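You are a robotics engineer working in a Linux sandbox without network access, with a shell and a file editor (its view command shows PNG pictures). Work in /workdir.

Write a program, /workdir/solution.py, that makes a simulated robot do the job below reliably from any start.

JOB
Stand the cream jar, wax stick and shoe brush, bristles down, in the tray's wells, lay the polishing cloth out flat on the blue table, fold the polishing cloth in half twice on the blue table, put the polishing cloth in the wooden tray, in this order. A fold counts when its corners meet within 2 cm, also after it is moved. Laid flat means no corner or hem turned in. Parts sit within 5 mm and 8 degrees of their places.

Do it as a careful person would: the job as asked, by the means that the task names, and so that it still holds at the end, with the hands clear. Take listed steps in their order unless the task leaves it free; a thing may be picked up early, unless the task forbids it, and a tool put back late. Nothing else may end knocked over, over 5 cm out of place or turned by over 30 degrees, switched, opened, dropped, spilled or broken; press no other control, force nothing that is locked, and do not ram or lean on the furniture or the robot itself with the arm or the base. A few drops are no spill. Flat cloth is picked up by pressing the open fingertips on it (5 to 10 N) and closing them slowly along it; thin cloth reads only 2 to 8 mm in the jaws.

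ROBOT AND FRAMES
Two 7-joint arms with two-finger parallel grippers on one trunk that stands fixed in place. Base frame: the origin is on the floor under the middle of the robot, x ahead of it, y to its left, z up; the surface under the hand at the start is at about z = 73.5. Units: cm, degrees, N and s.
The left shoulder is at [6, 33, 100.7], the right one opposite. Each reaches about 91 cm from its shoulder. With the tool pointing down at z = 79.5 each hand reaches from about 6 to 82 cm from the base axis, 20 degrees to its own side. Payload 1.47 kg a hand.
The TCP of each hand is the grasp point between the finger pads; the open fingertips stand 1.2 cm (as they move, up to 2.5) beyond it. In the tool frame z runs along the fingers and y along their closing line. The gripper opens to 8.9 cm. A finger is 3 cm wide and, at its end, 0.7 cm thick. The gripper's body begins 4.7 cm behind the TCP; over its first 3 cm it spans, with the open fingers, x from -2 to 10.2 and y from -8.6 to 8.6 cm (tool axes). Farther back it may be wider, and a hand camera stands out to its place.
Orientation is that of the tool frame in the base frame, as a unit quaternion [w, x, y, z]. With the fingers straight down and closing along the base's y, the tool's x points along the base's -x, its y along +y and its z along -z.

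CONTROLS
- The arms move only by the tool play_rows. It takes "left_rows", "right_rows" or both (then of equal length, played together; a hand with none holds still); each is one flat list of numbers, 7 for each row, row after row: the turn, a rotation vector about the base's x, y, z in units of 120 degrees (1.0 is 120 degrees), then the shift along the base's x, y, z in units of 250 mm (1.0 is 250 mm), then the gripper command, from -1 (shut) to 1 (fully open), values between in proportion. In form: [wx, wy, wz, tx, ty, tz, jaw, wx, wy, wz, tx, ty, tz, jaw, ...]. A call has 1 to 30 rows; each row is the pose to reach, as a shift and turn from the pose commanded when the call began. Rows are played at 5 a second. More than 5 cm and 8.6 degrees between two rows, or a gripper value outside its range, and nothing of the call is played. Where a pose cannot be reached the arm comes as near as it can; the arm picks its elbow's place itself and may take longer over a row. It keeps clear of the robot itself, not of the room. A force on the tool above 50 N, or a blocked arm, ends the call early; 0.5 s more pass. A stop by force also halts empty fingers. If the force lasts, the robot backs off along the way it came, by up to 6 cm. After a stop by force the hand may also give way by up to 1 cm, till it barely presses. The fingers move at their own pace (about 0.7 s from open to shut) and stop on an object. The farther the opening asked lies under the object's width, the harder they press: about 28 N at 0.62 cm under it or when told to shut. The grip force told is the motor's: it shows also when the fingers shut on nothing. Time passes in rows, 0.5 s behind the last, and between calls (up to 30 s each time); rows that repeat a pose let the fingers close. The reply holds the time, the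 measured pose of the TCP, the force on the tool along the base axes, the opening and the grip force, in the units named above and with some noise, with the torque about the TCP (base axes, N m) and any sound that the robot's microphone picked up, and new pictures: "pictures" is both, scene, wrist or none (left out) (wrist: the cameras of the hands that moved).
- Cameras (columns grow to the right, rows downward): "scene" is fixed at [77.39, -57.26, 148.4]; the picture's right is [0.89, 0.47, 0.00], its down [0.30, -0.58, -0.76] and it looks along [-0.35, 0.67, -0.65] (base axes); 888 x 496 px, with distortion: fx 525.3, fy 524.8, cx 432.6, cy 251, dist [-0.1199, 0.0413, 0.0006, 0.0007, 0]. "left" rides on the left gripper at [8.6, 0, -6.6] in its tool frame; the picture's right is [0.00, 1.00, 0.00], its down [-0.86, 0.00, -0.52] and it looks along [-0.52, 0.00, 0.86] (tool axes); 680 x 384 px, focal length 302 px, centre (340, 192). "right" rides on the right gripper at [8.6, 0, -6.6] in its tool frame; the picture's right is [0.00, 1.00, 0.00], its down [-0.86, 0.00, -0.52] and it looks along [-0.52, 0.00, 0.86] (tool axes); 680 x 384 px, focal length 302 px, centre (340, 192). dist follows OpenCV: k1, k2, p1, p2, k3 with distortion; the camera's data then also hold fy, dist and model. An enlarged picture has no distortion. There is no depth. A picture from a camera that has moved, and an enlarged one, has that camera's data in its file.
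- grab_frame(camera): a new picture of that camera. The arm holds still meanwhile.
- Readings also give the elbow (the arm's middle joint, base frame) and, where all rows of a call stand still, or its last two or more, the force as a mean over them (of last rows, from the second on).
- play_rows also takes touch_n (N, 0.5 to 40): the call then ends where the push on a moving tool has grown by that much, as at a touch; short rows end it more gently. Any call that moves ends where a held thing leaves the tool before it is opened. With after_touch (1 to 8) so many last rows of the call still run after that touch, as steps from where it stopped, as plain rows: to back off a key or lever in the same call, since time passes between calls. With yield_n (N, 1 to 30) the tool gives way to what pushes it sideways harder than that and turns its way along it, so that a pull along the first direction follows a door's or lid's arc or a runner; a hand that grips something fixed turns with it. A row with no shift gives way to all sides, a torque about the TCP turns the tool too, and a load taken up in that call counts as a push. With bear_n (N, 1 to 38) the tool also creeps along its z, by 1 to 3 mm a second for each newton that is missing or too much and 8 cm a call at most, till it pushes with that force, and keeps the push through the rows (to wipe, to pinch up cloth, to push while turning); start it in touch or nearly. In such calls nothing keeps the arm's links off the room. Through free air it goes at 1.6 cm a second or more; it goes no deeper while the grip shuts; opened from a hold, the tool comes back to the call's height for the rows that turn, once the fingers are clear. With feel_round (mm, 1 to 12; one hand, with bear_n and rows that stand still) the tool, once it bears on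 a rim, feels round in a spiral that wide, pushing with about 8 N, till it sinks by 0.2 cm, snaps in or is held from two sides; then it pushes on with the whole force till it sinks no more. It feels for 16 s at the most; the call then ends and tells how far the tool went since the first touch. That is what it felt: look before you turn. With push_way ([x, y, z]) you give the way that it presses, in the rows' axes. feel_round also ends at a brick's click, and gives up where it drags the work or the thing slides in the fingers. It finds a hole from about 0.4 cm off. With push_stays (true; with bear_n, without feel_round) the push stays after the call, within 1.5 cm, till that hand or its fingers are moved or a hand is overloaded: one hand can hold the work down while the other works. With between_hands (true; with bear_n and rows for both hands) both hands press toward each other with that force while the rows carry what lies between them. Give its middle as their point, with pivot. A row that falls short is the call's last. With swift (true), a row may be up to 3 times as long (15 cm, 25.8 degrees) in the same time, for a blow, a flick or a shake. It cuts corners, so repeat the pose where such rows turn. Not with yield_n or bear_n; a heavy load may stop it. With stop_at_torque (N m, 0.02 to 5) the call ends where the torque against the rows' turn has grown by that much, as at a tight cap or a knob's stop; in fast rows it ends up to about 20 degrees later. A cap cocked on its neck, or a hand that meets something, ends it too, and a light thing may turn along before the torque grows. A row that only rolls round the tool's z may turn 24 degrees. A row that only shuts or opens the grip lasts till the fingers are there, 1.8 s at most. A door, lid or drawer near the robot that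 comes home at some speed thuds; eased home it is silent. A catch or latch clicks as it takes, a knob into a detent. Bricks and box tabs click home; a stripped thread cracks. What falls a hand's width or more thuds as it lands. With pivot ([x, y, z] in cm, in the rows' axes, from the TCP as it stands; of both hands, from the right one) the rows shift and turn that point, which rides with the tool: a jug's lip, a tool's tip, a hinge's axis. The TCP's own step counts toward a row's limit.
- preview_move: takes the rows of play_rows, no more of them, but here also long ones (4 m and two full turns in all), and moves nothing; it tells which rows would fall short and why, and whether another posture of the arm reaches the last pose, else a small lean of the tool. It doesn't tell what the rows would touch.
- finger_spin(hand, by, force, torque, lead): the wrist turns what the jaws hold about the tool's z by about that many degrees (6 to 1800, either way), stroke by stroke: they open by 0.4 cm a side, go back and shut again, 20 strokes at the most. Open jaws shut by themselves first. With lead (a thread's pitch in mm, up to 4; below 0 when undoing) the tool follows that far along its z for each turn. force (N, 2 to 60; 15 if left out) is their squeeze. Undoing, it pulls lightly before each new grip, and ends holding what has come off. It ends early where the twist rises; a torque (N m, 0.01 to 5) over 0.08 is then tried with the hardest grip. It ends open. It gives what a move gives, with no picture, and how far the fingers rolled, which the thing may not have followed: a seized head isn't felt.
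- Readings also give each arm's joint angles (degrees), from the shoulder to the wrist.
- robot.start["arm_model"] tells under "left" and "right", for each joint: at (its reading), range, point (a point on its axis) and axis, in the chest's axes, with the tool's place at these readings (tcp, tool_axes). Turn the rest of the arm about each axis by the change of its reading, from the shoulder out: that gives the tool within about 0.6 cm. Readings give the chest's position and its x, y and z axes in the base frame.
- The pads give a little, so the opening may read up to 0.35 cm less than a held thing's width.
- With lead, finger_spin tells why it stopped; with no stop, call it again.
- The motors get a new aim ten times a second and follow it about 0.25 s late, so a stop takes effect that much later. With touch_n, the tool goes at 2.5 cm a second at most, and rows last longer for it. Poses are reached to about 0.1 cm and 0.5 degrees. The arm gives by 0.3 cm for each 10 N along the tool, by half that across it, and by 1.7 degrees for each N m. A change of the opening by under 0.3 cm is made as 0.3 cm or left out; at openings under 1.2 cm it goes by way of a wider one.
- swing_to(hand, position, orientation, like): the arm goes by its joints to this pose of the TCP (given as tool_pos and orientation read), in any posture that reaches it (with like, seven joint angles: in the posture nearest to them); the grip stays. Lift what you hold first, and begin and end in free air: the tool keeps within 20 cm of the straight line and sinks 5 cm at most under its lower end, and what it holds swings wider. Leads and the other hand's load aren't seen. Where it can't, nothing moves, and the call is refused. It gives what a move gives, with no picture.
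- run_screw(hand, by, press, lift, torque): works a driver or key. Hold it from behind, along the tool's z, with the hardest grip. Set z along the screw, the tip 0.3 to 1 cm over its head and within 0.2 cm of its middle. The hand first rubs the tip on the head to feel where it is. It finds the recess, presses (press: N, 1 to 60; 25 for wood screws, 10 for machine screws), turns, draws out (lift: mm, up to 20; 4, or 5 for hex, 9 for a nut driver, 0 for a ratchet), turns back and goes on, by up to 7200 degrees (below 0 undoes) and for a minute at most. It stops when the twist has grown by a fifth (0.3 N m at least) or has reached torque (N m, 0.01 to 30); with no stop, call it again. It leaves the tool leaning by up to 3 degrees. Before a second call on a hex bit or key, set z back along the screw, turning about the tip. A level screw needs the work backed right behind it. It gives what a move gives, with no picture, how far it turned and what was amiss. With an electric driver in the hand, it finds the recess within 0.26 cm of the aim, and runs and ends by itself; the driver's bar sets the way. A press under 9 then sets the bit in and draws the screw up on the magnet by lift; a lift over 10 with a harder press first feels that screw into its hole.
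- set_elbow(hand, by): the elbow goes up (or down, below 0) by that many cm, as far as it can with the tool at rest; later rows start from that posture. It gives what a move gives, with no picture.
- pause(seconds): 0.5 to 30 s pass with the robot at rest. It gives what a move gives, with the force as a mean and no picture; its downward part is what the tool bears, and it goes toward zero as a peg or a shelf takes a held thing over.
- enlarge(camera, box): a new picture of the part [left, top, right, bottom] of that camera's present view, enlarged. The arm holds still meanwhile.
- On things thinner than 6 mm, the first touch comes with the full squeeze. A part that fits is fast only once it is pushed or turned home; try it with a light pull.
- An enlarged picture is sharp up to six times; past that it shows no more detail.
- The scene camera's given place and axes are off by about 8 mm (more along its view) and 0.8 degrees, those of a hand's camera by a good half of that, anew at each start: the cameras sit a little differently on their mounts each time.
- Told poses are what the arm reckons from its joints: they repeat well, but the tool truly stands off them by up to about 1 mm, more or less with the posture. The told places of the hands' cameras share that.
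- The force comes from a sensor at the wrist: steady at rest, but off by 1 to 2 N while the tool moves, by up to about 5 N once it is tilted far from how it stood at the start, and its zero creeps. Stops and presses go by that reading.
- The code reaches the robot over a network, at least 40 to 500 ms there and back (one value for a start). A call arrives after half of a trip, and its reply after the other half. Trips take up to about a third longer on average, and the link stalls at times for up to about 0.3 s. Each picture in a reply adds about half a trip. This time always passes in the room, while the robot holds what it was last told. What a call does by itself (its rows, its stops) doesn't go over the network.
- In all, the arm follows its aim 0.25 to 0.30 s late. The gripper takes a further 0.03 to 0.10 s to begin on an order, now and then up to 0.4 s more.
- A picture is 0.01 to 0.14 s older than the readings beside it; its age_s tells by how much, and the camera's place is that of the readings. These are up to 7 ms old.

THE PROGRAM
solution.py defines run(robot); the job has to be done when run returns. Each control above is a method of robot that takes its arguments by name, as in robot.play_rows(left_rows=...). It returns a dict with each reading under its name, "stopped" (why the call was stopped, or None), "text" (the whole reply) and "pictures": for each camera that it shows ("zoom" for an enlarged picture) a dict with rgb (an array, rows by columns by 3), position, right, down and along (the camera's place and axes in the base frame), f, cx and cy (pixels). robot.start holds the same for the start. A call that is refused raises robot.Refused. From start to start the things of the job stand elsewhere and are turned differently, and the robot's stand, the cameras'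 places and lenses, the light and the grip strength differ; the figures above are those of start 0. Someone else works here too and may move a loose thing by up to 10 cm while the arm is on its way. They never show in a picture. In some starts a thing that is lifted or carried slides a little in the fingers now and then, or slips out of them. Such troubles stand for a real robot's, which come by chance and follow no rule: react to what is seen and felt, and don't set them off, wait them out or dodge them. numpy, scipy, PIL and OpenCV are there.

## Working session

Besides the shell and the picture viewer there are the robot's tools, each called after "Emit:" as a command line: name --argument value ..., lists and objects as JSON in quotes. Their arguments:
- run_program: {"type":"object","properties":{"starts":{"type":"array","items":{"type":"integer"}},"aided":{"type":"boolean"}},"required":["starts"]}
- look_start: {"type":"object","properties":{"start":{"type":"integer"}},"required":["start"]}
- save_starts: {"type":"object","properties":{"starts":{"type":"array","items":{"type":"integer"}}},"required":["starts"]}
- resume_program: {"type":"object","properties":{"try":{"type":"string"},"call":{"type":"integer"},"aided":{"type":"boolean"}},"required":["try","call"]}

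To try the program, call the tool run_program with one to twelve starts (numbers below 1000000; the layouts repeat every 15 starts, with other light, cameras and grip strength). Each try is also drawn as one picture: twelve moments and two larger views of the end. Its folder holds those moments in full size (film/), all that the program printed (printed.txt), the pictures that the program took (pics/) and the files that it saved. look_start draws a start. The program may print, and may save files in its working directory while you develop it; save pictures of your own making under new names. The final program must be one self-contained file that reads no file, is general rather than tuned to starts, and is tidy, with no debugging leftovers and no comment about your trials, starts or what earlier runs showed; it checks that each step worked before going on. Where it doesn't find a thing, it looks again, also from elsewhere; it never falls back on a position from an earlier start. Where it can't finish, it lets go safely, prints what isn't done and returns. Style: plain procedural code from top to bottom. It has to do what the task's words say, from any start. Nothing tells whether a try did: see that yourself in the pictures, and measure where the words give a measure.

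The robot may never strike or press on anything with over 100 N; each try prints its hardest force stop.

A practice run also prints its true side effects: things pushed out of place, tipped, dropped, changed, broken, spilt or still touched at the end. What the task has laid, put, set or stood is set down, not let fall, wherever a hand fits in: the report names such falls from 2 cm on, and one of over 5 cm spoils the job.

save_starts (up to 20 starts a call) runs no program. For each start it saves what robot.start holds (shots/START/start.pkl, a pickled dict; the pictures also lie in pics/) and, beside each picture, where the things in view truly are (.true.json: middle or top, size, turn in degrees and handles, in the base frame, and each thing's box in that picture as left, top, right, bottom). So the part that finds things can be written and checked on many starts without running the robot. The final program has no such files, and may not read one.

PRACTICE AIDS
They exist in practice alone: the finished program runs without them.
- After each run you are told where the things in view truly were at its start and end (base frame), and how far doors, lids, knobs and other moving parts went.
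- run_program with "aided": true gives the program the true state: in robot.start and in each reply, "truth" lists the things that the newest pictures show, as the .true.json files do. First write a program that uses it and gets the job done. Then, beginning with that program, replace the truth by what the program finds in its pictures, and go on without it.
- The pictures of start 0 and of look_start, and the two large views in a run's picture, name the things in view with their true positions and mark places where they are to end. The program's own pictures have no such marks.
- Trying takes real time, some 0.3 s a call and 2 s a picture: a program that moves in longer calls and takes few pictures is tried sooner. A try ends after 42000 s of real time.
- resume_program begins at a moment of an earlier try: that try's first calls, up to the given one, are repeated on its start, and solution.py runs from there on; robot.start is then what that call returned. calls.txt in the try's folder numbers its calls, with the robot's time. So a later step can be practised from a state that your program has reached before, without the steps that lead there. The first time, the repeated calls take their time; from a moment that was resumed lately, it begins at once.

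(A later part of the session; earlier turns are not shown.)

```bash
cd /workdir && cat src/f_fold.py src/y_main.py; cat build.py ed.py st.py
```

```text
# ---------------------------------------------------------------- folding and stowing
# Both hands carry a crease or an end of the cloth, and lay it down with that part leading.
# Stations: how far the fingertips are short of the goal, how high, and their tilt.

FIRST_FOLD = [(19.0, 17.0, 0.0), (17.0, 13.0, 8.0), (11.0, 8.0, 20.0), (3.0, 2.5, 32.0), (0.0, 1.2, 32.0)]
LIFT_END = [(0.5, 5.0, 0.0), (2.0, 12.5, 0.0), (-3.0, 12.5, 0.0)]
SECOND_FOLD = [(12.0, 12.5, 0.0), (8.0, 10.7, 12.0), (4.0, 7.3, 22.0), (1.1, 3.6, 22.0), (0.0, 1.4, 22.0)]
LIFT_SQUARE = [(-2.0, 6.0, 0.0), (-7.0, 13.0, 0.0), (-9.0, 21.0, 0.0)]
INTO_BAY = [(14.0, 21.0, 0.0), (14.0, 15.0, 0.0), (13.0, 12.5, 4.0), (8.0, 8.0, 11.0), (2.5, 3.6, 18.0),
            (0.0, 2.2, 18.0)]
HANDS_APART, SLIDE_WIDTH, EDGE_WIDTH, EDGE_TILT, OVERHANG, BITE = 11.4, 8.0, 4.5, 19.0, 1.35, 2.35


def midlines(corners):
    middles = (corners + np.roll(corners, 1, 0)) / 2
    return sorted([middles[[0, 2]], middles[[1, 3]]], key=lambda ends: length(ends[0] - ends[1]))


def near_and_far(line, forward=0.0):
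    """The middles of the folded cloth's two ends that follow each other most nearly in this direction."""
    short, long = midlines(box_of(line))
    axes = [long] if length(long[0] - long[1]) > 0.75 * CLOTH_SIZE else [short, long]
    return max((ends[::k] for ends in axes for k in (1, -1)), key=lambda ends: unit(ends[1] - ends[0]) @ way(forward))


def is_folded(line, times):
    """Whether this is the outline of the cloth folded in half so many times, edge on edge."""
    if line is None or not times:
        return line is not None and is_flat(line, 0.6)
    short, long = (length(a - b) for a, b in midlines(box_of(line)))
    note('folded?', times, short, long, area(line), dists()); zooms(line)  #DBG
    if times == 1:
        return 13.8 < short < 15.9 and 28.5 < long < 30.9 and area(line) > 395
    return 12.5 < short and long < 16.6 and area(line) > 165
def zooms(line):  #DBG
    if S.get('zoomed') == S['calls']: return  #DBG
    Z = []  #DBG
    for p in S['pictures']:  #DBG
        u = project(p, np.c_[line, np.full(len(line), S['z'] + 0.5)]); a, b = np.maximum(u.min(0) - 12, 0), np.minimum(u.max(0) + 12, [679, 383])  #DBG
        try: Z.append(S['robot'].enlarge(camera=p['hand'], box=[int(v) for v in (*a, *b)])['pictures']['zoom'])  #DBG
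        except S['robot'].Refused: pass  #DBG
    S['zoomed'] = S['calls']; dump('see', pictures=S['pictures'], line=line, truth=cloth_truth(), zooms=[dict(z) for z in Z])  #DBG
def dists():  #DBG
    c = np.array(cloth_truth()[0]) if cloth_truth() else np.zeros((4, 3))  #DBG
    return 'DIST', [round(float(length(c[i] - c[j])), 1) for i, j in ((0, 1), (1, 2), (2, 3), (3, 0), (0, 2), (1, 3))]  #DBG


def laying_paths(stations, goal, forward, gap, headings):
    """The hands' paths when they lay what they hold at the goal, the left hand lying across from the right one."""
    across = way(forward + 90.0) * np.sign(way(forward)[0])
    return {hand: [tip_pose(hand, goal - back * way(forward) + SIDE[hand] * gap / 2 * across, height,
                            headings[hand], -tilt * way(forward)) for back, height, tilt in stations]
            for hand in HANDS}


def facing(turn=0.0):
    """Headings at which the hands stand closest together, with their cameras outward."""
    return {hand: turn + SIDE[hand] * 90.0 for hand in HANDS}


def carry_cloth(paths, step):
    """Take the held cloth along these paths; tells whether both hands still hold it."""
    if move(paths, step=step, settle=2) or min(map(opening, HANDS)) < EMPTY:
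        put_cloth_down(HANDS)
        return False
    snap('carried'); note(dists())  #DBG
    return True


def draw_off(forward):
    """Open the tilted fingers, draw them out from under the cloth and bring the hands up and apart."""
    set_jaws(dict.fromkeys(HANDS, 2.5), wait=1)
    paths = {hand: [reaching(hand, *shifted(pose_now(hand), np.append(3.5 * way(forward), 1.0)), spare=0.3)]
             for hand in HANDS}
    move(paths, step=0.8, settle=0)
    for hand in HANDS:
        apart = np.append(5.0 * unit(tcp(hand) - tcp(OTHER[hand]))[:2], 0.0)
        clear = reaching(hand, *shifted(paths[hand][0], np.append(way(forward), 5.0)))
        paths[hand] = [clear, reaching(hand, clear[0] + apart + 4.0 * UP, clear[1])]
    move(paths, step=2.0, settle=0)


def first_fold(line):
    """Pinch the flat cloth at both ends of a midline, lift it till the halves hang together and lay them down."""
    forward, goal = 65.0, np.array([S["edge"] + 22.0, lane() + 6.0])
    corners = line[cdist(square_of(line), line).argmin(1)]
    creases = [(nearest_turn(forward + 90.0 - angle_of(a - b), 0.0), (a + b) / 2, length(a - b) - 4.0)
               for ends in midlines(corners) for a, b in (ends, ends[::-1])]
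    for turn, middle, gap in sorted(creases, key=lambda crease: abs(crease[0])):
        heading = forward - 90.0
        spots = {hand: middle + SIDE[hand] * gap / 2 * way(forward + 90.0 - turn) for hand in HANDS}
        grasps = {hand: pinch_pose(spot, heading - turn) for hand, spot in spots.items()}
        laying = laying_paths(FIRST_FOLD, goal, forward, gap, dict.fromkeys(HANDS, heading))
        paths = {hand: [tip_pose(hand, spot, height, heading - turn) for height in (7.0, 17.0)] + laying[hand]
                 for hand, spot in spots.items()}
        if reachable({hand: [*approach(hand, hover_over(hand, own), 10.0), own, *paths[hand]]
                      for hand, own in grasps.items()}):
            break
    else:
        return
    if not hover(grasps, line, PINCH_WIDTH):
        return
    pinch(grasps, 0.45, (0.0, 0.0))
    if not all(ONE_LAYER <= opening(hand) < WEDGED for hand in HANDS):
        release(HANDS)
    elif carry_cloth({hand: own[:3] for hand, own in paths.items()}, 2.0) \
            and carry_cloth({hand: own[3:] for hand, own in paths.items()}, 1.5):
        draw_off(forward)


def edge_place():
    """Where the cloth's near end is seen to jut over the table's edge: as far between the arms as the tray allows."""
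    return np.array([S["edge"] - OVERHANG - 0.5, np.clip(-3.0, lane() - 11.8, lane() + 11.8)])


def slide_to_edge(line, forward, nudge=None):
    """Press the fingertips on the middle of the folded cloth, and turn and slide it to the table's near edge.

    With a nudge it goes just so far along x.  Tells whether the cloth was there to be slid.
    """
    near, far = near_and_far(line, forward)
    middle, goal, turn = (near + far) / 2, edge_place() + [length(far - near) / 2, 0.0], -angle_of(far - near)
    goal[0] = goal[0] if nudge is None else middle[0] + nudge
    press = pinch_pose(middle, outward("right", middle) - turn / 2, width=SLIDE_WIDTH)
    park("left")
    if not hover({"right": press}, line, SLIDE_WIDTH):
        return False
    come_down({"right": press})
    height = tcp("right")[2] - S["z"] - 0.2
    roomy = [middle[0], np.clip(middle[1], lane() - 7.0, lane() + 7.0)] if abs(turn) > 10 else middle
    go("right", *[pose(at_height(spot, height), press[1] + share * turn)
                  for spot, share in ((middle, 0.0), (roomy, 0.1), (roomy, 0.9), (goal, 1.0))], step=0.5, settle=2)
    note('slid', force("right"), nudge, turn)  #DBG
    go("right", raised("right", 8.0), step=1.0, settle=0)
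    return True


def look_at_end(line):
    """Bring the hands over the cloth's jutting end; gives the point of that end under each, or None."""
    near, far = near_and_far(line)
    note('at edge?', near, far, angle_of(far - near), S["edge"], lane())  #DBG
    if (np.abs(near - edge_place()) > [0.9, 1.5]).any() or abs(angle_of(far - near)) > 3.5:
        return None
    ys = {hand: near[1] + SIDE[hand] * HANDS_APART / 2 for hand in HANDS}
    travel({hand: edge_pose(hand, at_height((S["edge"] + 2.5, y), 5.0), 0.0, EDGE_WIDTH) for hand, y in ys.items()},
           dict.fromkeys(HANDS, EDGE_WIDTH), height=10.0)
    pictures = {hand: take_picture(hand) for hand in HANDS}
    dump('end', pictures=list(pictures.values()), line=line, truth=cloth_truth())  #DBG
    if has_moved(line, pictures["left"]):
        return None
    return {hand: np.array([edge_near(pictures[hand], near[0] + 0.5, y + np.arange(-1.5, 1.5, 0.1)), y])
            for hand, y in ys.items()}


def bring_to_edge(line, times, forward=0.0):
    """Slide the folded cloth till its end juts rightly over the edge; gives its outline and that end, or None."""
    for attempt in range(6):
        ends = None if forward else look_at_end(line)
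        nudge = ends and S["edge"] - OVERHANG - np.mean([end[0] for end in ends.values()])
        note('ends', ends, nudge)  #DBG
        if ends and abs(nudge) < 0.2 + 0.05 * attempt:
            return line, ends
        forward = 0.0 if slide_to_edge(line, forward, nudge) else forward
        line = see_cloth()
        if not is_folded(line, times):
            break
    return None


def edge_pose(hand, tip, tilt, width):
    """The pose with the inner fingertip resting on this point and, by the tilt, the outer one lower down."""
    turned = SIDE[hand] * 90.0, (tilt, 0.0)
    return pose(tip - tool_axes(*turned) @ [0.0, SIDE[hand] * width / 2, tip_length(width)], *turned)


def roll_jaws(tips, stages):
    """Take each hand's jaws through its stages of tilt and opening, with the inner fingertip at rest."""
    rows = {}
    for hand, own in stages.items():
        steps = np.vstack([np.linspace(a, b, 6)[1:] for a, b in zip(own, own[1:])] + [own[-1]] * 2)
        rows[hand] = rows_to(hand, [edge_pose(hand, tips[hand], *step) for step in steps], steps[:, 1])
        S["width"][hand] = own[-1][1]
    play(rows)


def take_at_edge(ends, least, most):
    """Pin the cloth inside the table's edge and roll its jutting end up into the jaws.

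    Tells whether both jaws then read as they should with all layers in them; else it lets go.
    """
    tips = {hand: at_height((max(x + BITE, S["edge"] + 0.7), y), 0.0) for hand, (x, y) in ends.items()}
    grasps = {hand: edge_pose(hand, tips[hand], EDGE_TILT, EDGE_WIDTH) for hand in HANDS}
    if not move({hand: [shifted(own, 4.0 * UP)] for hand, own in grasps.items()}, step=1.0, settle=0):
        come_down(grasps)
    note('arms', *[(S['now'][h + '_joint angles'], S['now'][h + '_elbow']) for h in HANDS])  #DBG
    if all(length(tcp(hand) - own[0]) < 1.4 for hand, own in grasps.items()):
        tips = {hand: at_height(tips[hand], tcp(hand)[2] - grasps[hand][0][2]) for hand in HANDS}
        roll_jaws(tips, {hand: [(EDGE_TILT, EDGE_WIDTH), (EDGE_TILT, tip[0] - ends[hand][0]),
                                (0.0, tip[0] - S["edge"] + 0.3), (0.0, NEARLY_SHUT)] for hand, tip in tips.items()})
        set_jaws(dict.fromkeys(HANDS, 0.0), wait=1)
        note('closed', *[(opening(h), force(h), S['now'][h + '_grip_force']) for h in grasps])  #DBG
        move({hand: [shifted(pose_now(hand), 1.5 * UP)] for hand in HANDS}, step=0.5, settle=2)
        note('lifted', *[(opening(h), force(h), S['now'][h + '_grip_force']) for h in grasps])  #DBG
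        dump('bit', pictures=[take_picture(h) for h in HANDS], truth=cloth_truth(), tips=tips)  #DBG
        if all(least[hand] <= opening(hand) < most for hand in HANDS):
            return True
        roll_jaws(tips, dict.fromkeys(HANDS, [(0.0, 0.0), (0.0, 0.0), (0.0, EDGE_WIDTH)]))
    move({hand: [pose(at_height(tcp(hand), 9.0), SIDE[hand] * 90.0)] for hand in HANDS}, step=1.0, settle=0)
    return False


def end_paths(stations, goal, forward=0.0):
    """The paths of the hands that hold an end of the folded cloth."""
    return laying_paths(stations, goal, forward, HANDS_APART, facing(nearest_turn(forward, 0.0, 180.0)))


def far_end():
    """The middle of the held strip's far end, as it lies on the table; or None."""
    pictures = [take_picture(hand) for hand in HANDS]
    line = cloth_outline(pictures, 0.3)
    dump('far', pictures=pictures, line=line, truth=cloth_truth())  #DBG
    if line is None or not 12.0 < line[:, 0].max() - tcp("left")[0] < 20.0:
        return None
    short = line[:, 0].max() - line[:, 0]
    y = np.percentile(line[(short > 2.0) & (short < 6.0), 1], [25, 75]).mean()
    end = line[(short < 3.0) & (np.abs(line[:, 1] - y) < 6.0), 0]
    note('far end', np.median(end), y, cloth_truth())  #DBG
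    return np.array([np.median(end), y]) if len(end) else None


def second_fold(line, ends):
    """Lift the strip's near end, see where its far end then lies and lay the one on the other."""
    near, far = near_and_far(line)
    held = sum(ends.values()) / 2 + [BITE, 0.0]
    if not (take_at_edge(ends, {"left": ONE_LAYER, "right": 0.22}, TWO_LAYERS)
            and carry_cloth(end_paths(LIFT_END, held), 1.5)):
        return
    end = far_end()
    end = held + [19.0, 0.0] if end is None else end
    lying = angle_of(end - held)
    goal, forward = end - BITE * way(lying), lying + angle_of(far - near)
    if carry_cloth(end_paths(SECOND_FOLD, goal, forward), 1.2):
        set_jaws(dict.fromkeys(HANDS, 2.5), wait=1)
        for station, gap, step in (((-4.0, 1.1, 0.0), 0.0, 0.6), ((-4.0, 7.0, 0.0), 0.0, 2.0), ((0.0, 12.0, 0.0), 10.0, 3.0)):
            move(laying_paths([station], goal, forward, HANDS_APART + gap, facing(forward)), step=step, settle=0)


def corner_thickness(line, end):
    """Feel how thick the jutting cloth is just inside its open corner, against the bare table beside it."""
    side, heights = line[np.abs(line[:, 0] - end[0] - 2.0) < 0.5, 1].max(), []
    for y in (side + 3.0, side):
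        press = edge_pose("left", at_height((max(end[0] + 1.6, S["edge"] + 0.2), y), 0.0), EDGE_TILT, EDGE_WIDTH)
        go("left", shifted(press, 3.0 * UP), step=2.0, settle=0)
        come_down({"left": press})
        h0 = tcp("left")[2] - press[0][2]  #DBG
        set_jaws({"left": EDGE_WIDTH}, wait=8, bear_n=3.0)
        heights.append(tcp("left")[2])
        note('PROBE', h0, tcp("left") - press[0], force("left"), [max(end[0] + 1.6, S["edge"] + 0.2), y]); snap('probe')  #DBG
        go("left", shifted(press, 3.0 * UP), step=1.0, settle=0)
    return heights[1] - heights[0]


def into_bay(stations):
    return end_paths(stations, on_tray(BAY_MIDDLE + [-4.8, 0.0])[:2], S["tray"][2] + 180.0)


def stow(ends):
    """Take the folded cloth by its open end, see where the tray is and lay the cloth in its bay."""
    if not (take_at_edge(ends, {"left": 0.375, "right": 0.3}, 0.75)
            and carry_cloth(end_paths(LIFT_SQUARE, sum(ends.values()) / 2 + [BITE, 0.0]), 2.0)
            and carry_cloth(into_bay(INTO_BAY[:1]), 2.0)):
        return
    pictures = [take_picture(hand) for hand in HANDS]
    dump('hang', pictures=pictures)  #DBG
    for picture in pictures:
        picture["clear"] &= ~ndimage.binary_dilation(colours(picture)["cloth"], iterations=6)
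    refresh_tray(pictures)
    if carry_cloth(into_bay(INTO_BAY), 1.5):
        set_jaws(dict.fromkeys(HANDS, 2.5), wait=1)
        move(into_bay([(-0.5, 1.9, 0.0)]), step=0.6, widths=dict.fromkeys(HANDS, EDGE_WIDTH))
        move(into_bay([(-0.5, 8.0, 0.0)]), step=1.0, settle=0)


# ---------------------------------------------------------------- the job

STEPS = [f"stand the {name} in its well" for name in THINGS] + [
    "lay the cloth out flat", "fold the cloth in half twice", "put the cloth in the tray"]


def begin(robot):
    S.update(robot=robot, now=robot.start, z=73.5, width=dict.fromkeys(HANDS, FULL_OPEN), table=None, done=0,
             frames={}, stood=[], touched=set(), misses=[], pinched={}, posture={}, doubtful=[],
             mount=dict.fromkeys(HANDS, np.zeros(6)), cast=dict.fromkeys(HANDS, np.zeros(2)))


def fold_twice(line):
    """Fold the flat cloth in half twice; gives its outline if that worked, else None."""
    for _ in range(3):
        first_fold(line)
        line = see_cloth()
        if not is_folded(line, 0):
            break
    at_edge = is_folded(line, 1) and bring_to_edge(line, 1)
    if not at_edge:
        return None
    second_fold(*at_edge)
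    line = see_cloth()
    return line if is_folded(line, 2) else None


def put_in_tray(line):
    """Turn the folded cloth's open end to the table's edge and stow it; tells whether it lies folded in the bay."""
    for forward in (180.0, 0.0, 0.0):
        at_edge = bring_to_edge(line, 2, forward)
        if not at_edge:
            break
        note('THICK', corner_thickness(at_edge[0], at_edge[1]["left"]))  #DBG
        stow(at_edge[1])
        line = see_cloth()
        if not is_folded(line, 2):
            break
        if over_tray(line.mean(0)):
            return over_bay(line, 0.3).mean() > 0.95
    return False


def do_steps():
    """Do the steps in their order, counting those that hold; a cloth that goes wrong is laid out anew."""
    for name in THINGS:
        if not stand_in_well(name):
            return
        S["stood"].append(name)
        S["done"] += 1
    pickle.dump({k: v for k, v in S.items() if k not in ('robot', 'now', 'pictures')}, open('state.pkl', 'wb'))  #DBG
    for _ in range(3):
        note('ROUND')  #DBG
        S["done"] = len(THINGS)
        line = spread_cloth()
        if line is None:
            return
        S["done"] += 1
        line = fold_twice(line)
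        if line is not None:
            S["done"] += 1
            if put_in_tray(line):
                S["done"] += 1
                note('DONE', dists()); continue  #DBG
                return


def run(robot):
    begin(robot)
    if survey():
        do_steps()
    park(*HANDS)
    print('t', S['now']['t'])  #DBG
    for step in STEPS[S["done"]:]:
        print("Not done:", step)
import sys,glob,re
parts=sorted(glob.glob('src/[a-y]_*.py'))
mode=sys.argv[1] if len(sys.argv)>1 else 'dbg'
txt=''.join(open(p).read() for p in parts)
open('sol_lib.py','w').write(txt)
if mode=='final':
    txt=''.join(l for l in txt.splitlines(True) if not l.rstrip().endswith('#DBG'))
    txt=re.sub(r'\n{4,}','\n\n\n',txt)
elif mode!='dbg': txt+='\n\n'+open(mode).read()
open('solution.py','w').write(txt)
compile(txt,'solution.py','exec')
def sub(path, old, new, count=1):
    path='src/'+path
    t=open(path).read(); assert t.count(old)>=1, (path, old); open(path,'w').write(t.replace(old,new,count))
import sys,re,glob
for run in sorted(glob.glob('runs/%s_start*'%sys.argv[1]),key=lambda r:int(r.split('start')[1])):
    out=[];last=None
    for l in open(run+'/log.txt'):
        n=re.search(r'#(\d+)',l); n=n[1] if n else ''
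        l=re.sub(r'array|np.float64|[()]','',l); b=l.split('] ',1)[1].strip() if '] ' in l else ''
        if b.startswith('LAY'): out.append('%s%d'%({'12.0':'o','10.0':'e','38.0':'t'}.get(b.split()[1].strip(','),'?'),b.count("'")//2))
        elif b.startswith('ROUND'): out.append('\n   R#'+n)
        elif b.startswith('DONE'): out.append('DONE')
        elif b.startswith('THICK'): out.append('T'+b.split()[1])
        elif b.startswith('wiped'): out.append('W')
        elif b.startswith('put down'): out.append('PUT')
        elif b.startswith('slid'): out.append('s')
        elif b.startswith('lifted') and "'" not in b: out.append('g'+'/'.join(re.findall(r'(\d\.\d+), \[',b)))
        elif b.startswith('folded?'):
            w=b.split(); d=eval(b.split('DIST')[1][2:]); s=sorted(d)
            t='[%s]'%('/'.join(map(str,s[:2])) if s[2]>12 else s[-1])
            if last!=t: out.append(t)
            last=t
    print(run.split('start')[1],' '.join(out))
```

```bash
cd /workdir && cat src/b_vision.py
```

```text
# ---------------------------------------------------------------- cameras

def take_picture(hand):
    """A picture from a hand's camera, with what is needed to measure in it."""
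    reply = S["robot"].grab_frame(camera=hand)
    S['calls'] = S.get('calls', 0) + 1; S['truth'] = reply.get('truth', [])  #DBG
    return prepare(reply["pictures"][hand], hand, opening(hand))


def prepare(raw, hand, width):
    rgb = np.ascontiguousarray(raw["rgb"])
    picture = {"hand": hand, "width": width, "rgb": rgb, "f": raw["f"],
               "centre": np.array([raw["cx"], raw["cy"]]) - 0.5,
               "told_place": np.array(raw["position"], float),
               "told_axes": np.array([raw["right"], raw["down"], raw["along"]], float)}
    picture["log"] = np.log(cv2.GaussianBlur(rgb.astype(np.float32), (0, 0), 0.8) + 12)
    picture["clear"] = ~finger_mask(picture)
    picture['n'] = S.get('calls', 0)  #DBG
    return picture


def camera_of(picture, mount=None):
    """The camera's place and axes, corrected for how it sits on its mount."""
    mount = S["mount"][picture["hand"]] if mount is None else mount
    turn = Rotation.from_rotvec(np.radians(mount[3:])).as_matrix()
    return picture["told_place"] + mount[:3] @ picture["told_axes"], turn @ picture["told_axes"]


def project(picture, points, mount=None):
    place, axes = camera_of(picture, mount)
    seen = (np.asarray(points) - place) @ axes.T
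    return seen[..., :2] / np.maximum(seen[..., 2:], 0.1) * picture["f"] + picture["centre"]


def on_level(picture, pixels, height):
    """Where the rays through these pixels meet the level at this height over the table."""
    place, axes = camera_of(picture)
    flat = (np.asarray(pixels, float) - picture["centre"]) / picture["f"]
    rays = flat @ axes[:2] + axes[2]
    return place + rays * (S["z"] + height - place[2]) / np.minimum(rays[..., 2:], -0.05)


def sample(image, pixels):
    """The image's values at these pixels; zero outside it."""
    grid = np.asarray(pixels, np.float32).reshape(-1, pixels.shape[-2], 2)
    values = cv2.remap(np.asarray(image, np.float32), grid, None, cv2.INTER_LINEAR)
    return values.reshape(pixels.shape[:-1] + image.shape[2:])


def hull_mask(picture, points, grow=0):
    mask = np.zeros(picture["rgb"].shape[:2], np.uint8)
    pixels = np.clip(project(picture, points), -3000, 3000)
    cv2.fillConvexPoly(mask, cv2.convexHull(np.round(pixels).astype(np.int32)), 1)
    return (cv2.dilate(mask, np.ones((2 * grow + 1,) * 2, np.uint8)) if grow else mask) > 0


def finger_mask(picture):
    """The pixels that the camera's own fingers may cover."""
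    right, down, along = picture["told_axes"]
    sin, cos = np.sin(np.radians(CAMERA_PITCH)), np.cos(np.radians(CAMERA_PITCH))
    axes = np.array([-cos * down - sin * along, right, cos * along - sin * down])
    half, tip = picture["width"] / 2, tip_length(picture["width"])
    mask = np.zeros(picture["rgb"].shape[:2], bool)
    for side in (-1, 1):
        finger = np.array([[x, side * (half + y), tip - back] for x in (-1.5, 1.45)
                           for back, thick in ((0.1, 0.6), (1.5, 1.1), (5.0, 1.9), (6.2, 2.6)) for y in (0, thick)])
        mask |= hull_mask(picture, picture["told_place"] + (finger - CAMERA_IN_TOOL) @ axes,
                          grow=4 if S["mount"][picture["hand"]].any() else 16)
    return mask


def view_pose(xy, height, heading=0.0, slant=0.0):
    """The pose whose camera looks at this spot from this height, slanting back by so much."""
    lean = (CAMERA_PITCH - slant) * way(heading)
    place = at_height(np.asarray(xy[:2]) + height * np.tan(np.radians(slant)) * way(heading), height)
    return pose(place - tool_axes(heading, lean) @ CAMERA_IN_TOOL, heading, lean)


def hues(picture):
    """Per pixel: how much redder than green, and how much greener than blue."""
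    log = picture["log"]
    return log[..., 0] - log[..., 1], log[..., 1] - log[..., 2]


def measure_cast(picture):
    """The camera's colour cast, from how the lit blue table looks in it."""
    warm, yellow = hues(picture)
    blue = picture["clear"] & (warm < -0.07) & (yellow < 0.12)
    if blue.sum() < 3000:
        return np.zeros(2)
    lit = blue & (picture["log"][..., 2] >= np.percentile(picture["log"][..., 2][blue], 60))
    return (np.array([np.median(warm[lit]), np.median(yellow[lit])]) - [-0.23, -0.12]) * [0.4, 0.9]


def colours(picture):
    """Masks of the blue table, the yellow cloth, red, wood and pale things."""
    if "blue" not in picture:
        cast = S["cast"][picture["hand"]]
        warm, yellow = (hue - part for hue, part in zip(hues(picture), cast))
        clear = picture["clear"]
        picture["blue"] = clear & (warm < -0.035) & (yellow < 0.25)
        picture["red"] = clear & (warm > 0.12) & (warm - yellow > 0.2)
        picture["cloth"] = clear & (yellow > 0.45 + 0.45 * np.maximum(warm, 0))
        picture["glaring"] = clear & (picture["log"][..., 1] > 5.35) & (warm < 0.09)
        picture["not blue"] = clear & ((yellow > 0.24) | (picture["log"][..., 0] > 5.3) & (warm + yellow > 0.03))
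        rest = clear & ~picture["blue"] & ~picture["cloth"] & ~picture["red"]
        picture["pale"] = rest & (warm < 0.13) & (yellow < 0.36) & (picture["log"][..., 1] > 4.2)
        picture["wood"] = rest & (warm > 0.04) & (yellow > 0.14)
    return picture


def find_edges(picture, points, tangents, reach):
    """Look across a model's edge for the picture's edge: its pixels, normals and strength."""
    pixels = project(picture, points)
    along = unit(project(picture, points + 0.05 * tangents) - pixels)
    normals = along[:, ::-1] * [1, -1]
    steps = np.arange(-reach - 1.0, reach + 1.01, 0.5)
    lines = pixels[:, None] + normals[:, None] * steps[:, None]
    profile = sum(sample(picture["log"], lines + k * along[:, None]) for k in (-1.5, 0, 1.5)) / 3
    slope = np.diff(np.exp(profile / 2), axis=1)
    grey = slope.mean(2, keepdims=True)
    slope = np.hypot(grey[..., 0], 1.5 * length(slope - grey))
    middles = (steps[1:] + steps[:-1]) / 2
    peaks = (slope[:, 1:-1] >= slope[:, :-2]) & (slope[:, 1:-1] >= slope[:, 2:])
    best = np.argmax(peaks * slope[:, 1:-1] * np.exp(-0.7 * (middles[1:-1] / reach) ** 2), axis=1) + 1
    before, peak, after = (slope[np.arange(len(best)), best + k] for k in (-1, 0, 1))
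    offset = middles[best] + 0.25 * np.clip((after - before) / np.maximum(2 * peak - before - after, 1e-6), -1, 1)
    seen = sample(picture["clear"], lines).min(1) > 0.99
    strength = np.clip((peak - 0.04) / 0.12, 0, 1) * peaks.any(1)
    return pixels + normals * offset[:, None], normals, np.where(seen, strength, -1.0)


# ---------------------------------------------------------------- table and tray

def outline(corners, spacing):
    """Points along a closed polygon, with its direction at each."""
    points, tangents = [], []
    for a, b in zip(corners, np.roll(corners, -1, 0)):
        count = max(1, int(round(length(b - a) / spacing)))
        points += [a + (b - a) * (i + 0.5) / count for i in range(count)]
        tangents += [unit(b - a)] * count
    return np.array(points), np.array(tangents)


def tray_rims():
    rims = [outline(rectangle((0, 0), TRAY_SIZE), 1.0), outline(rectangle(BAY_MIDDLE, (BAY_SIZE,) * 2), 1.0),
            outline(rectangle(WELLS["shoe brush"], (3.8, 8.9)), 0.5),
            outline(circle(WELLS["cream jar"], 2.37), 1.0), outline(circle(WELLS["wax stick"], 1.27, 16), 1.0)]
    return [np.pad(np.vstack(part), ((0, 0), (0, 1))) for part in zip(*rims)]


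def on_tray(points, height=TRAY_HEIGHT, tray=None):
    """Base coordinates of points that are given along the tray's own axes."""
    x, y, turn = S["tray"] if tray is None else tray
    points = np.asarray(points, float)[..., :2]
    return points @ about(UP, turn).T[:2] + [x, y, S["z"] + height]


def map_points(low, high, cell, height):
    xs, ys = np.arange(low[0], high[0], cell), np.arange(low[1], high[1], cell)
    return np.stack(np.broadcast_arrays(xs[:, None], ys[None], S["z"] + height), -1)


def search_tray(pictures):
    """The tray's rough place and turn: where its rims meet the most edges."""
    cell = 0.25
    grid = map_points((25, -55), (95, 55), cell, TRAY_HEIGHT)
    slopes, seen = 0.0, 0.0
    for picture in pictures:
        pixels = project(picture, grid)
        clear = ndimage.minimum_filter(sample(picture["clear"], pixels), 7) > 0.99
        level = cv2.GaussianBlur(sample(picture["log"][..., 0], pixels), (0, 0), 1.0)
        slope = np.stack(np.gradient(level), -1)
        slopes = slopes + slope / np.hypot(length(slope), 0.04)[..., None] * clear[..., None]
        seen = seen + clear
    slopes = slopes / np.maximum(seen, 1)[..., None]
    points, tangents = tray_rims()
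    outside = np.abs(points[:, :2] / TRAY_SIZE).max(1) > 0.499
    best = (-np.inf, None)
    for turn in np.arange(-180, 180, 2.0):
        spin = about(UP, turn)[:2, :2]
        cells = np.round(points[:, :2] @ spin.T / cell).astype(int) + 70
        normals = (tangents[:, [1, 0]] * [1, -1]) @ spin.T * np.where(outside, -1, 1)[:, None]
        kernel = np.zeros((141, 141, 2), np.float32)
        np.add.at(kernel, tuple(cells.T), normals)
        score = sum(cv2.filter2D(slopes[..., k].astype(np.float32), -1, kernel[..., k],
                                 borderType=cv2.BORDER_CONSTANT) for k in (0, 1))
        if score.max() > best[0]:
            best = (score.max(), [*grid[np.unravel_index(score.argmax(), score.shape)][:2], turn])
    note('search_tray', best[0] / len(points), np.array(best[1]))  #DBG
    return np.array(best[1])


def fit_tray(pictures, tray, calibrate=False, reaches=(6, 4, 2.5, 2)):
    """Refine the tray's place, and the cameras' mounts if asked; also tells the share that fits."""
    points, tangents = tray_rims()
    hands = sorted({picture["hand"] for picture in pictures}) if calibrate else []
    start = np.concatenate([tray, *[S["mount"][hand] for hand in hands]])
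    values = start.copy()

    def misfit(trial):
        mounts = {hand: trial[3 + 6 * i:9 + 6 * i] for i, hand in enumerate(hands)}
        rims = on_tray(points, tray=trial[:3])
        errors = [((project(picture, rims, mounts.get(picture["hand"])) - found) * normals).sum(1)
                  * np.maximum(strength, 0) for picture, (found, normals, strength) in zip(pictures, edges)]
        return np.concatenate([*errors, 0.1 * (trial[:3] - start[:3]), trial[3:]])

    for reach in reaches:
        rims, turned = on_tray(points, tray=values[:3]), tangents @ about(UP, values[2]).T
        edges = [find_edges(picture, rims, turned, reach) for picture in pictures]
        values = least_squares(misfit, values, loss="cauchy", f_scale=reach / 4, max_nfev=12).x
        S["mount"].update({hand: values[3 + 6 * i:9 + 6 * i] for i, hand in enumerate(hands)})
    strength = np.concatenate([edge[2] for edge in edges])
    fits = (np.abs(misfit(values)[:len(strength)]) < 1.0) & (strength > 0.5)
    return values[:3], fits.sum() / max((strength >= 0).sum(), 40)


def measure_table(pictures):
    """The blue table's lowest and highest x and y."""
    grid = map_points((20, -70), (105, 70), 0.4, 0.0)
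    blue = np.any([sample(colours(picture)["blue"], project(picture, grid)) > 0.5 for picture in pictures], 0)
    labels, count = ndimage.label(ndimage.binary_opening(blue, iterations=2))
    if not count:
        return None
    spots = grid[labels == np.argmax(np.bincount(labels[labels > 0]))][:, :2]
    return np.percentile(spots, [0.1, 99.9], axis=0) + [[-0.2], [0.2]]


def edge_near(picture, x, ys):
    """The x of the edge that runs along these ys near this x, at the height of the table."""
    for reach in (18, 5):
        points = np.stack(np.broadcast_arrays(x, ys, S["z"]), -1)
        found, _, strength = find_edges(picture, points, np.array([0.0, 1.0, 0.0]), reach)
        spots = on_level(picture, found[strength > 0.5], 0.0)
        x = np.median(spots[:, 0]) if len(spots) > len(ys) / 4 else x
    note('edge', x, len(spots), len(ys))  #DBG
    return x


# ---------------------------------------------------------------- finding the three things
# A thing's frame is (middle of its foot, its axes).

def rounded_block(size, radius, low, high):
    corners = rectangle((0, 0), np.array(size) - 2 * radius)
    return np.vstack([lathe((0.4 * radius, low), (radius, low + 0.6 * radius), (radius, high - radius),
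                            (0.75 * radius, high - 0.3 * radius), (0.1 * radius, high))[::2] + [*corner, 0]
                      for corner in corners])


# The convex parts of each thing, from the top down; the colour is that of the part named by "tinted".
THINGS = {
    "cream jar": {"width": 4.4, "span": 4.4, "height": 4.0, "grip": 3.1, "colour": "pale", "tinted": 0,
                  "parts": [lathe((2.25, 3.95)), lathe((2.2, 0.0), (2.25, 3.95))]},
    "wax stick": {"width": 2.2, "span": 2.2, "height": 5.8, "grip": 3.0, "colour": "red", "tinted": 1,
                  "parts": [lathe((0.93, 3.9), (0.93, 5.2), (0.58, 5.8)), lathe((1.1, 0.0), (1.1, 3.9))]},
    "shoe brush": {"width": 3.4, "span": 8.5, "height": 3.5, "grip": 2.8, "colour": "wood", "tinted": 0,
                   "parts": [rounded_block((8.5, 3.43), 0.6, 1.7, 3.5),
                             np.vstack([np.c_[rectangle((0, 0), (7.9, 2.9)), [z] * 4] for z in (0.0, 1.7)])]},
}


def placed(points, frame):
    return frame[0] + np.asarray(points) @ frame[1].T


def middle_of(name, frame):
    return placed(UP * THINGS[name]["height"] / 2, frame)


def tilt_of(frame):
    return float(np.degrees(np.arccos(np.clip(frame[1][2, 2], -1, 1))))


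def tipped(name, middle, heading, tilt):
    """The frame of the thing with its middle here, tipped by so much about its x axis, which has this heading."""
    axes = about(UP, heading) @ about((1, 0, 0), tilt)
    return middle - axes[:, 2] * THINGS[name]["height"] / 2, axes


def silhouette(picture, points, count=48):
    """Points along the outline of a convex body as this picture shows it, with directions."""
    order = cv2.convexHull(project(picture, points).astype(np.float32), returnPoints=False)[:, 0]
    corners = points[np.append(order, order[0])]
    run = np.append(0, np.cumsum(length(np.diff(project(picture, corners), axis=0))))
    marks = (np.arange(count) + 0.5) * run[-1] / count
    side = np.clip(np.searchsorted(run, marks) - 1, 0, len(order) - 1)
    share = ((marks - run[side]) / np.maximum(run[side + 1] - run[side], 1e-6))[:, None]
    return corners[side] * (1 - share) + corners[side + 1] * share, unit(corners[side + 1] - corners[side])


def appearance(name, picture, frame, hidden=0.0):
    """The thing's visible edges, as points and directions, and the pixels of each of its two parts."""
    bodies = [placed(np.maximum(part, [-9, -9, hidden]), frame) for part in THINGS[name]["parts"]]
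    covered, edges, masks = np.zeros_like(picture["clear"]), [], [None, None]
    for k in (0, 1) if (picture["told_place"] - middle_of(name, frame)) @ frame[1][:, 2] > 0 else (1, 0):
        points, tangents = silhouette(picture, bodies[k])
        edges.append(np.c_[points, tangents][sample(covered, project(picture, points)) < 0.5])
        masks[k] = hull_mask(picture, bodies[k]) & ~covered & picture["clear"]
        covered |= hull_mask(picture, bodies[k], grow=1)
    return *np.hsplit(np.vstack(edges), 2), masks


def agreement(name, picture, frame, hidden=0.0, colourless=0.15):
    """How well the picture shows the thing at this frame, by edges all round it and by colour: 0 to 1."""
    points, tangents, masks = appearance(name, picture, frame, hidden)
    middle, pixels, tinted = middle_of(name, frame), project(picture, points), masks[THINGS[name]["tinted"]]
    tolerance = max(1.4, 0.08 * picture["f"] / length(middle - picture["told_place"]))
    found, _, strength = find_edges(picture, points, tangents, tolerance + 1)
    fits = (length(found - pixels) < tolerance) & (strength > 0.4)
    sectors = np.floor(np.arctan2(*(pixels - pixels.mean(0)).T) * 4 / np.pi) % 8
    shares = sorted(fits[own].mean() for own in [(sectors == k) & (strength >= 0) for k in range(8)] if own.sum() > 1)
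    if len(shares) < 3:
        return 0.0
    coloured = colours(picture)[THINGS[name]["colour"]][tinted].sum() / max(tinted.sum(), 10)
    return (np.mean(shares) + np.mean(shares[:(len(shares) + 1) // 3])) / 2 * min(1.0, colourless + coloured / 0.5)


def fit_thing(name, pictures, frame, shifts, turns=(), slack=0.8, hidden=0.0):
    """Move a thing's frame along and about these axes till its outline fits; also tells how well."""
    shifts, turns = np.reshape(shifts, (-1, 3)), np.reshape(turns, (-1, 3))
    middle = middle_of(name, frame)

    def moved(values):
        turn = Rotation.from_rotvec(values[len(shifts):] @ turns / 4).as_matrix()
        return middle + values[:len(shifts)] @ shifts + turn @ (frame[0] - middle), turn @ frame[1]

    def misfit(values):
        trial = moved(values)
        return np.concatenate([((project(picture, placed(own, trial)) - found) * normals).sum(1)
                               * np.maximum(strength, 0)
                               for picture, own, found, normals, strength in edges] + [0.6 * values])

    values = np.zeros(len(shifts) + len(turns))
    scale = max(picture["f"] / length(middle - picture["told_place"]) for picture in pictures)
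    for reach in np.maximum(np.array([1, 0.7, 0.4, 0.2, 0.1]) * slack * scale, 2.0):
        current, edges = moved(values), []
        for picture in pictures:
            points, tangents, _ = appearance(name, picture, current, hidden)
            edges.append((picture, (points - current[0]) @ current[1], *find_edges(picture, points, tangents, reach)))
        values = least_squares(misfit, values, loss="cauchy", f_scale=reach / 4, max_nfev=6).x
    return moved(values), np.mean([agreement(name, picture, moved(values), hidden) for picture in pictures])


def fit_resting(name, pictures, frame, slacks=(0.3, 0.9), hidden=0.0):
    """Slide and turn the thing on what it rests on till its outline fits; also tells how well."""
    turns = [UP] * (name == "shoe brush" or tilt_of(frame) > 5) + [frame[1][:, 0]] * (5 < tilt_of(frame) < 75)
    return max((fit_thing(name, pictures, frame, np.eye(3)[:2], turns, slack, hidden) for slack in slacks),
               key=lambda fit: fit[1])


def over_tray(points, margin=0.0, middle=(0.0, 0.0), size=TRAY_SIZE):
    local = (np.asarray(points)[..., :2] - S["tray"][:2]) @ about(UP, S["tray"][2])[:2, :2]
    return (np.abs(local - middle) < np.array(size) / 2 + margin).all(-1)


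def over_bay(points, margin=0.0):
    return over_tray(points, margin, BAY_MIDDLE, BAY_SIZE)


def over_table(points, margin=0.0):
    xy = np.asarray(points)[..., :2]
    return ((xy > S["table"][0] - margin) & (xy < S["table"][1] + margin)).all(-1)


def ground(points):
    """The height over the table of the top on which a thing rests at these points."""
    return np.where(over_bay(points), TRAY_FLOOR, TRAY_HEIGHT * over_tray(points, 0.5))


def red_spots(picture, height):
    """Where the largest red patches over the table are, if they lie at this height."""
    _, _, stats, middles = cv2.connectedComponentsWithStats(colours(picture)["red"].astype(np.uint8))
    spots = [on_level(picture, middles[i], height) for i in np.argsort(-stats[1:, 4]) + 1 if stats[i, 4] >= 8]
    return [spot for spot in spots if over_table(spot, np.array([0, 4]))][:6]


def standing_guesses(name, picture, level):
    """Frames at which the thing may stand on a top of this level, by its colour and the outline of its own top."""
    thing, cell = THINGS[name], 0.2
    if name == "wax stick":
        return [(at_height(spot, level), np.eye(3)) for spot in red_spots(picture, level + 1.8) if ground(spot) == level]
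    grid = map_points(S["table"][0] - 10, S["table"][1] + 10, cell, level + thing["height"] - 0.2)
    pixels = project(picture, grid)
    down, across = np.gradient(cv2.GaussianBlur(sample(picture["log"], pixels), (0, 0), 0.8), axis=(0, 1))
    tensor = np.stack([(down * down).sum(-1), (down * across).sum(-1), (across * across).sum(-1)], -1)
    tensor = (tensor / (tensor[..., :1] + tensor[..., 2:] + 0.006)).astype(np.float32)
    inside = sample(colours(picture)[thing["colour"]], pixels)
    top = circle((0, 0), 2.2, 40) if name == "cream jar" else rectangle((0, 0), (8.4, 3.3))
    scores, turns = [], np.arange(0, 180, 6.0 if name == "shoe brush" else 180.0)
    for turn in turns:
        corners = top @ about(UP, turn)[:2, :2].T
        points, tangents = outline(corners, 0.3)
        rim, body = np.zeros((51, 51, 3), np.float32), np.zeros((51, 51), np.float32)
        np.add.at(rim, tuple(np.round(points / cell).astype(int).T + 25),
                  np.c_[tangents[:, 1] ** 2, -2 * tangents[:, 0] * tangents[:, 1], tangents[:, 0] ** 2])
        cv2.fillConvexPoly(body, np.round(0.8 * corners[:, ::-1] / cell).astype(np.int32) + 25, 1.0)
        edge = sum(cv2.filter2D(tensor[..., k], -1, rim[..., k]) for k in range(3)) / len(points)
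        scores.append(edge * cv2.filter2D(inside, -1, body / body.sum()))
    score = np.max(scores, 0) * (over_table(grid, np.array([-1, 5])) & (ground(grid) == level))
    peaks = np.argwhere((score == ndimage.maximum_filter(score, 15)) & (score > 0.2))
    peaks = sorted(map(tuple, peaks), key=lambda peak: -score[peak])[:3]
    return [(at_height(grid[peak], level), about(UP, turns[np.argmax([s[peak] for s in scores])])) for peak in peaks]


def fallen_guesses(name, picture):
    """Frames at which the thing may have come to rest after it slipped out of the fingers."""
    guesses = [guess for level in (0.0, TRAY_FLOOR, TRAY_HEIGHT) for guess in standing_guesses(name, picture, level)
               if length(guess[0] - on_tray(WELLS[name])) > 0.8]
    headings = range(0, 360, 30)
    if name == "cream jar":
        guesses += [tipped(name, foot + 2.2 * UP, heading, 90.0) for foot, _ in guesses for heading in headings[:6]]
        guesses += [tipped(name, on_tray(WELLS[name], 3.4), heading, 42.0) for heading in headings]
    if name == "wax stick":
        guesses += [tipped(name, at_height(spot[:2] + way(heading - 90.0), ground(spot) + 1.1), heading, 90.0)
                    for spot in red_spots(picture, 1.1)[:2] for heading in headings]
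    return guesses


def rolled_as_seen(name, picture, frame):
    """The brush's frame, rolled about its length till its back is where the picture is yellower than its bristles."""
    woody = np.clip(hues(picture)[1] - S["cast"][picture["hand"]][1] - 0.27, -0.08, 0.08) * colours(picture)["wood"]
    rolls = [fit_resting(name, [picture], tipped(name, middle_of(name, frame), angle_of(frame[1][:, 0]), tilt))[0]
             for tilt in (0, 87, -87, 180)]
    parts = [appearance(name, picture, roll)[2] for roll in rolls]
    return rolls[np.argmax([woody[back].sum() - woody[bristles].sum() for back, bristles in parts])]


def ended_as_seen(name, picture, frame):
    """The lying jar's frame, turned end for end if its yellowish label is seen where its white lid should be."""
    ends = [frame, tipped(name, middle_of(name, frame), angle_of(frame[1][:, 0]) + 180.0, 90.0)]
    band = np.array([[*2.2 * way(angle), z] for angle in range(40, 141, 5) for z in np.arange(0.7, 1.5, 0.1)])
    return max(ends, key=lambda own: sample(hues(picture)[1], project(picture, placed(band, own))).mean())


def in_view(picture, point, margin=15):
    pixel = project(picture, point)
    size = np.array(picture["clear"].shape[::-1])
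    return bool((pixel > margin).all() and (pixel < size - margin).all()
                and picture["clear"][int(pixel[1]), int(pixel[0])])


def search_thing(name, pictures, least=0.25):
    """The frame of the thing where these pictures show it best, and where it was not missed before; or None."""
    found, fallen = [], name in S["touched"]
    for picture in pictures:
        for guess in fallen_guesses(name, picture) if fallen else standing_guesses(name, picture, 0.0):
            frame, quality = fit_resting(name, [picture], guess)
            if fallen and name == "shoe brush":
                frame, quality = fit_resting(name, [picture], rolled_as_seen(name, picture, frame), [0.3])
            others = [other for other in pictures if other is not picture and in_view(other, middle_of(name, frame))]
            if others and quality > 0.3:
                quality = 0.6 * quality + 0.4 * fit_resting(name, others, frame, [0.5])[1]
            misses = sum(length(spot - frame[0]) < 2.5 for spot in S["misses"])
            found += [(frame, quality * 0.8 ** ~over_table(frame[0], 0.5) * 0.4 ** misses)] if quality > least else []
    note('search', name, *[(middle_of(name, f), round(tilt_of(f)), round(angle_of(f[1][:, 2])), round(float(q), 2)) for f, q in sorted(found, key=lambda f: -f[1])[:4]])  #DBG
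    return max(found, key=lambda fit: fit[1], default=[None])[0]
```

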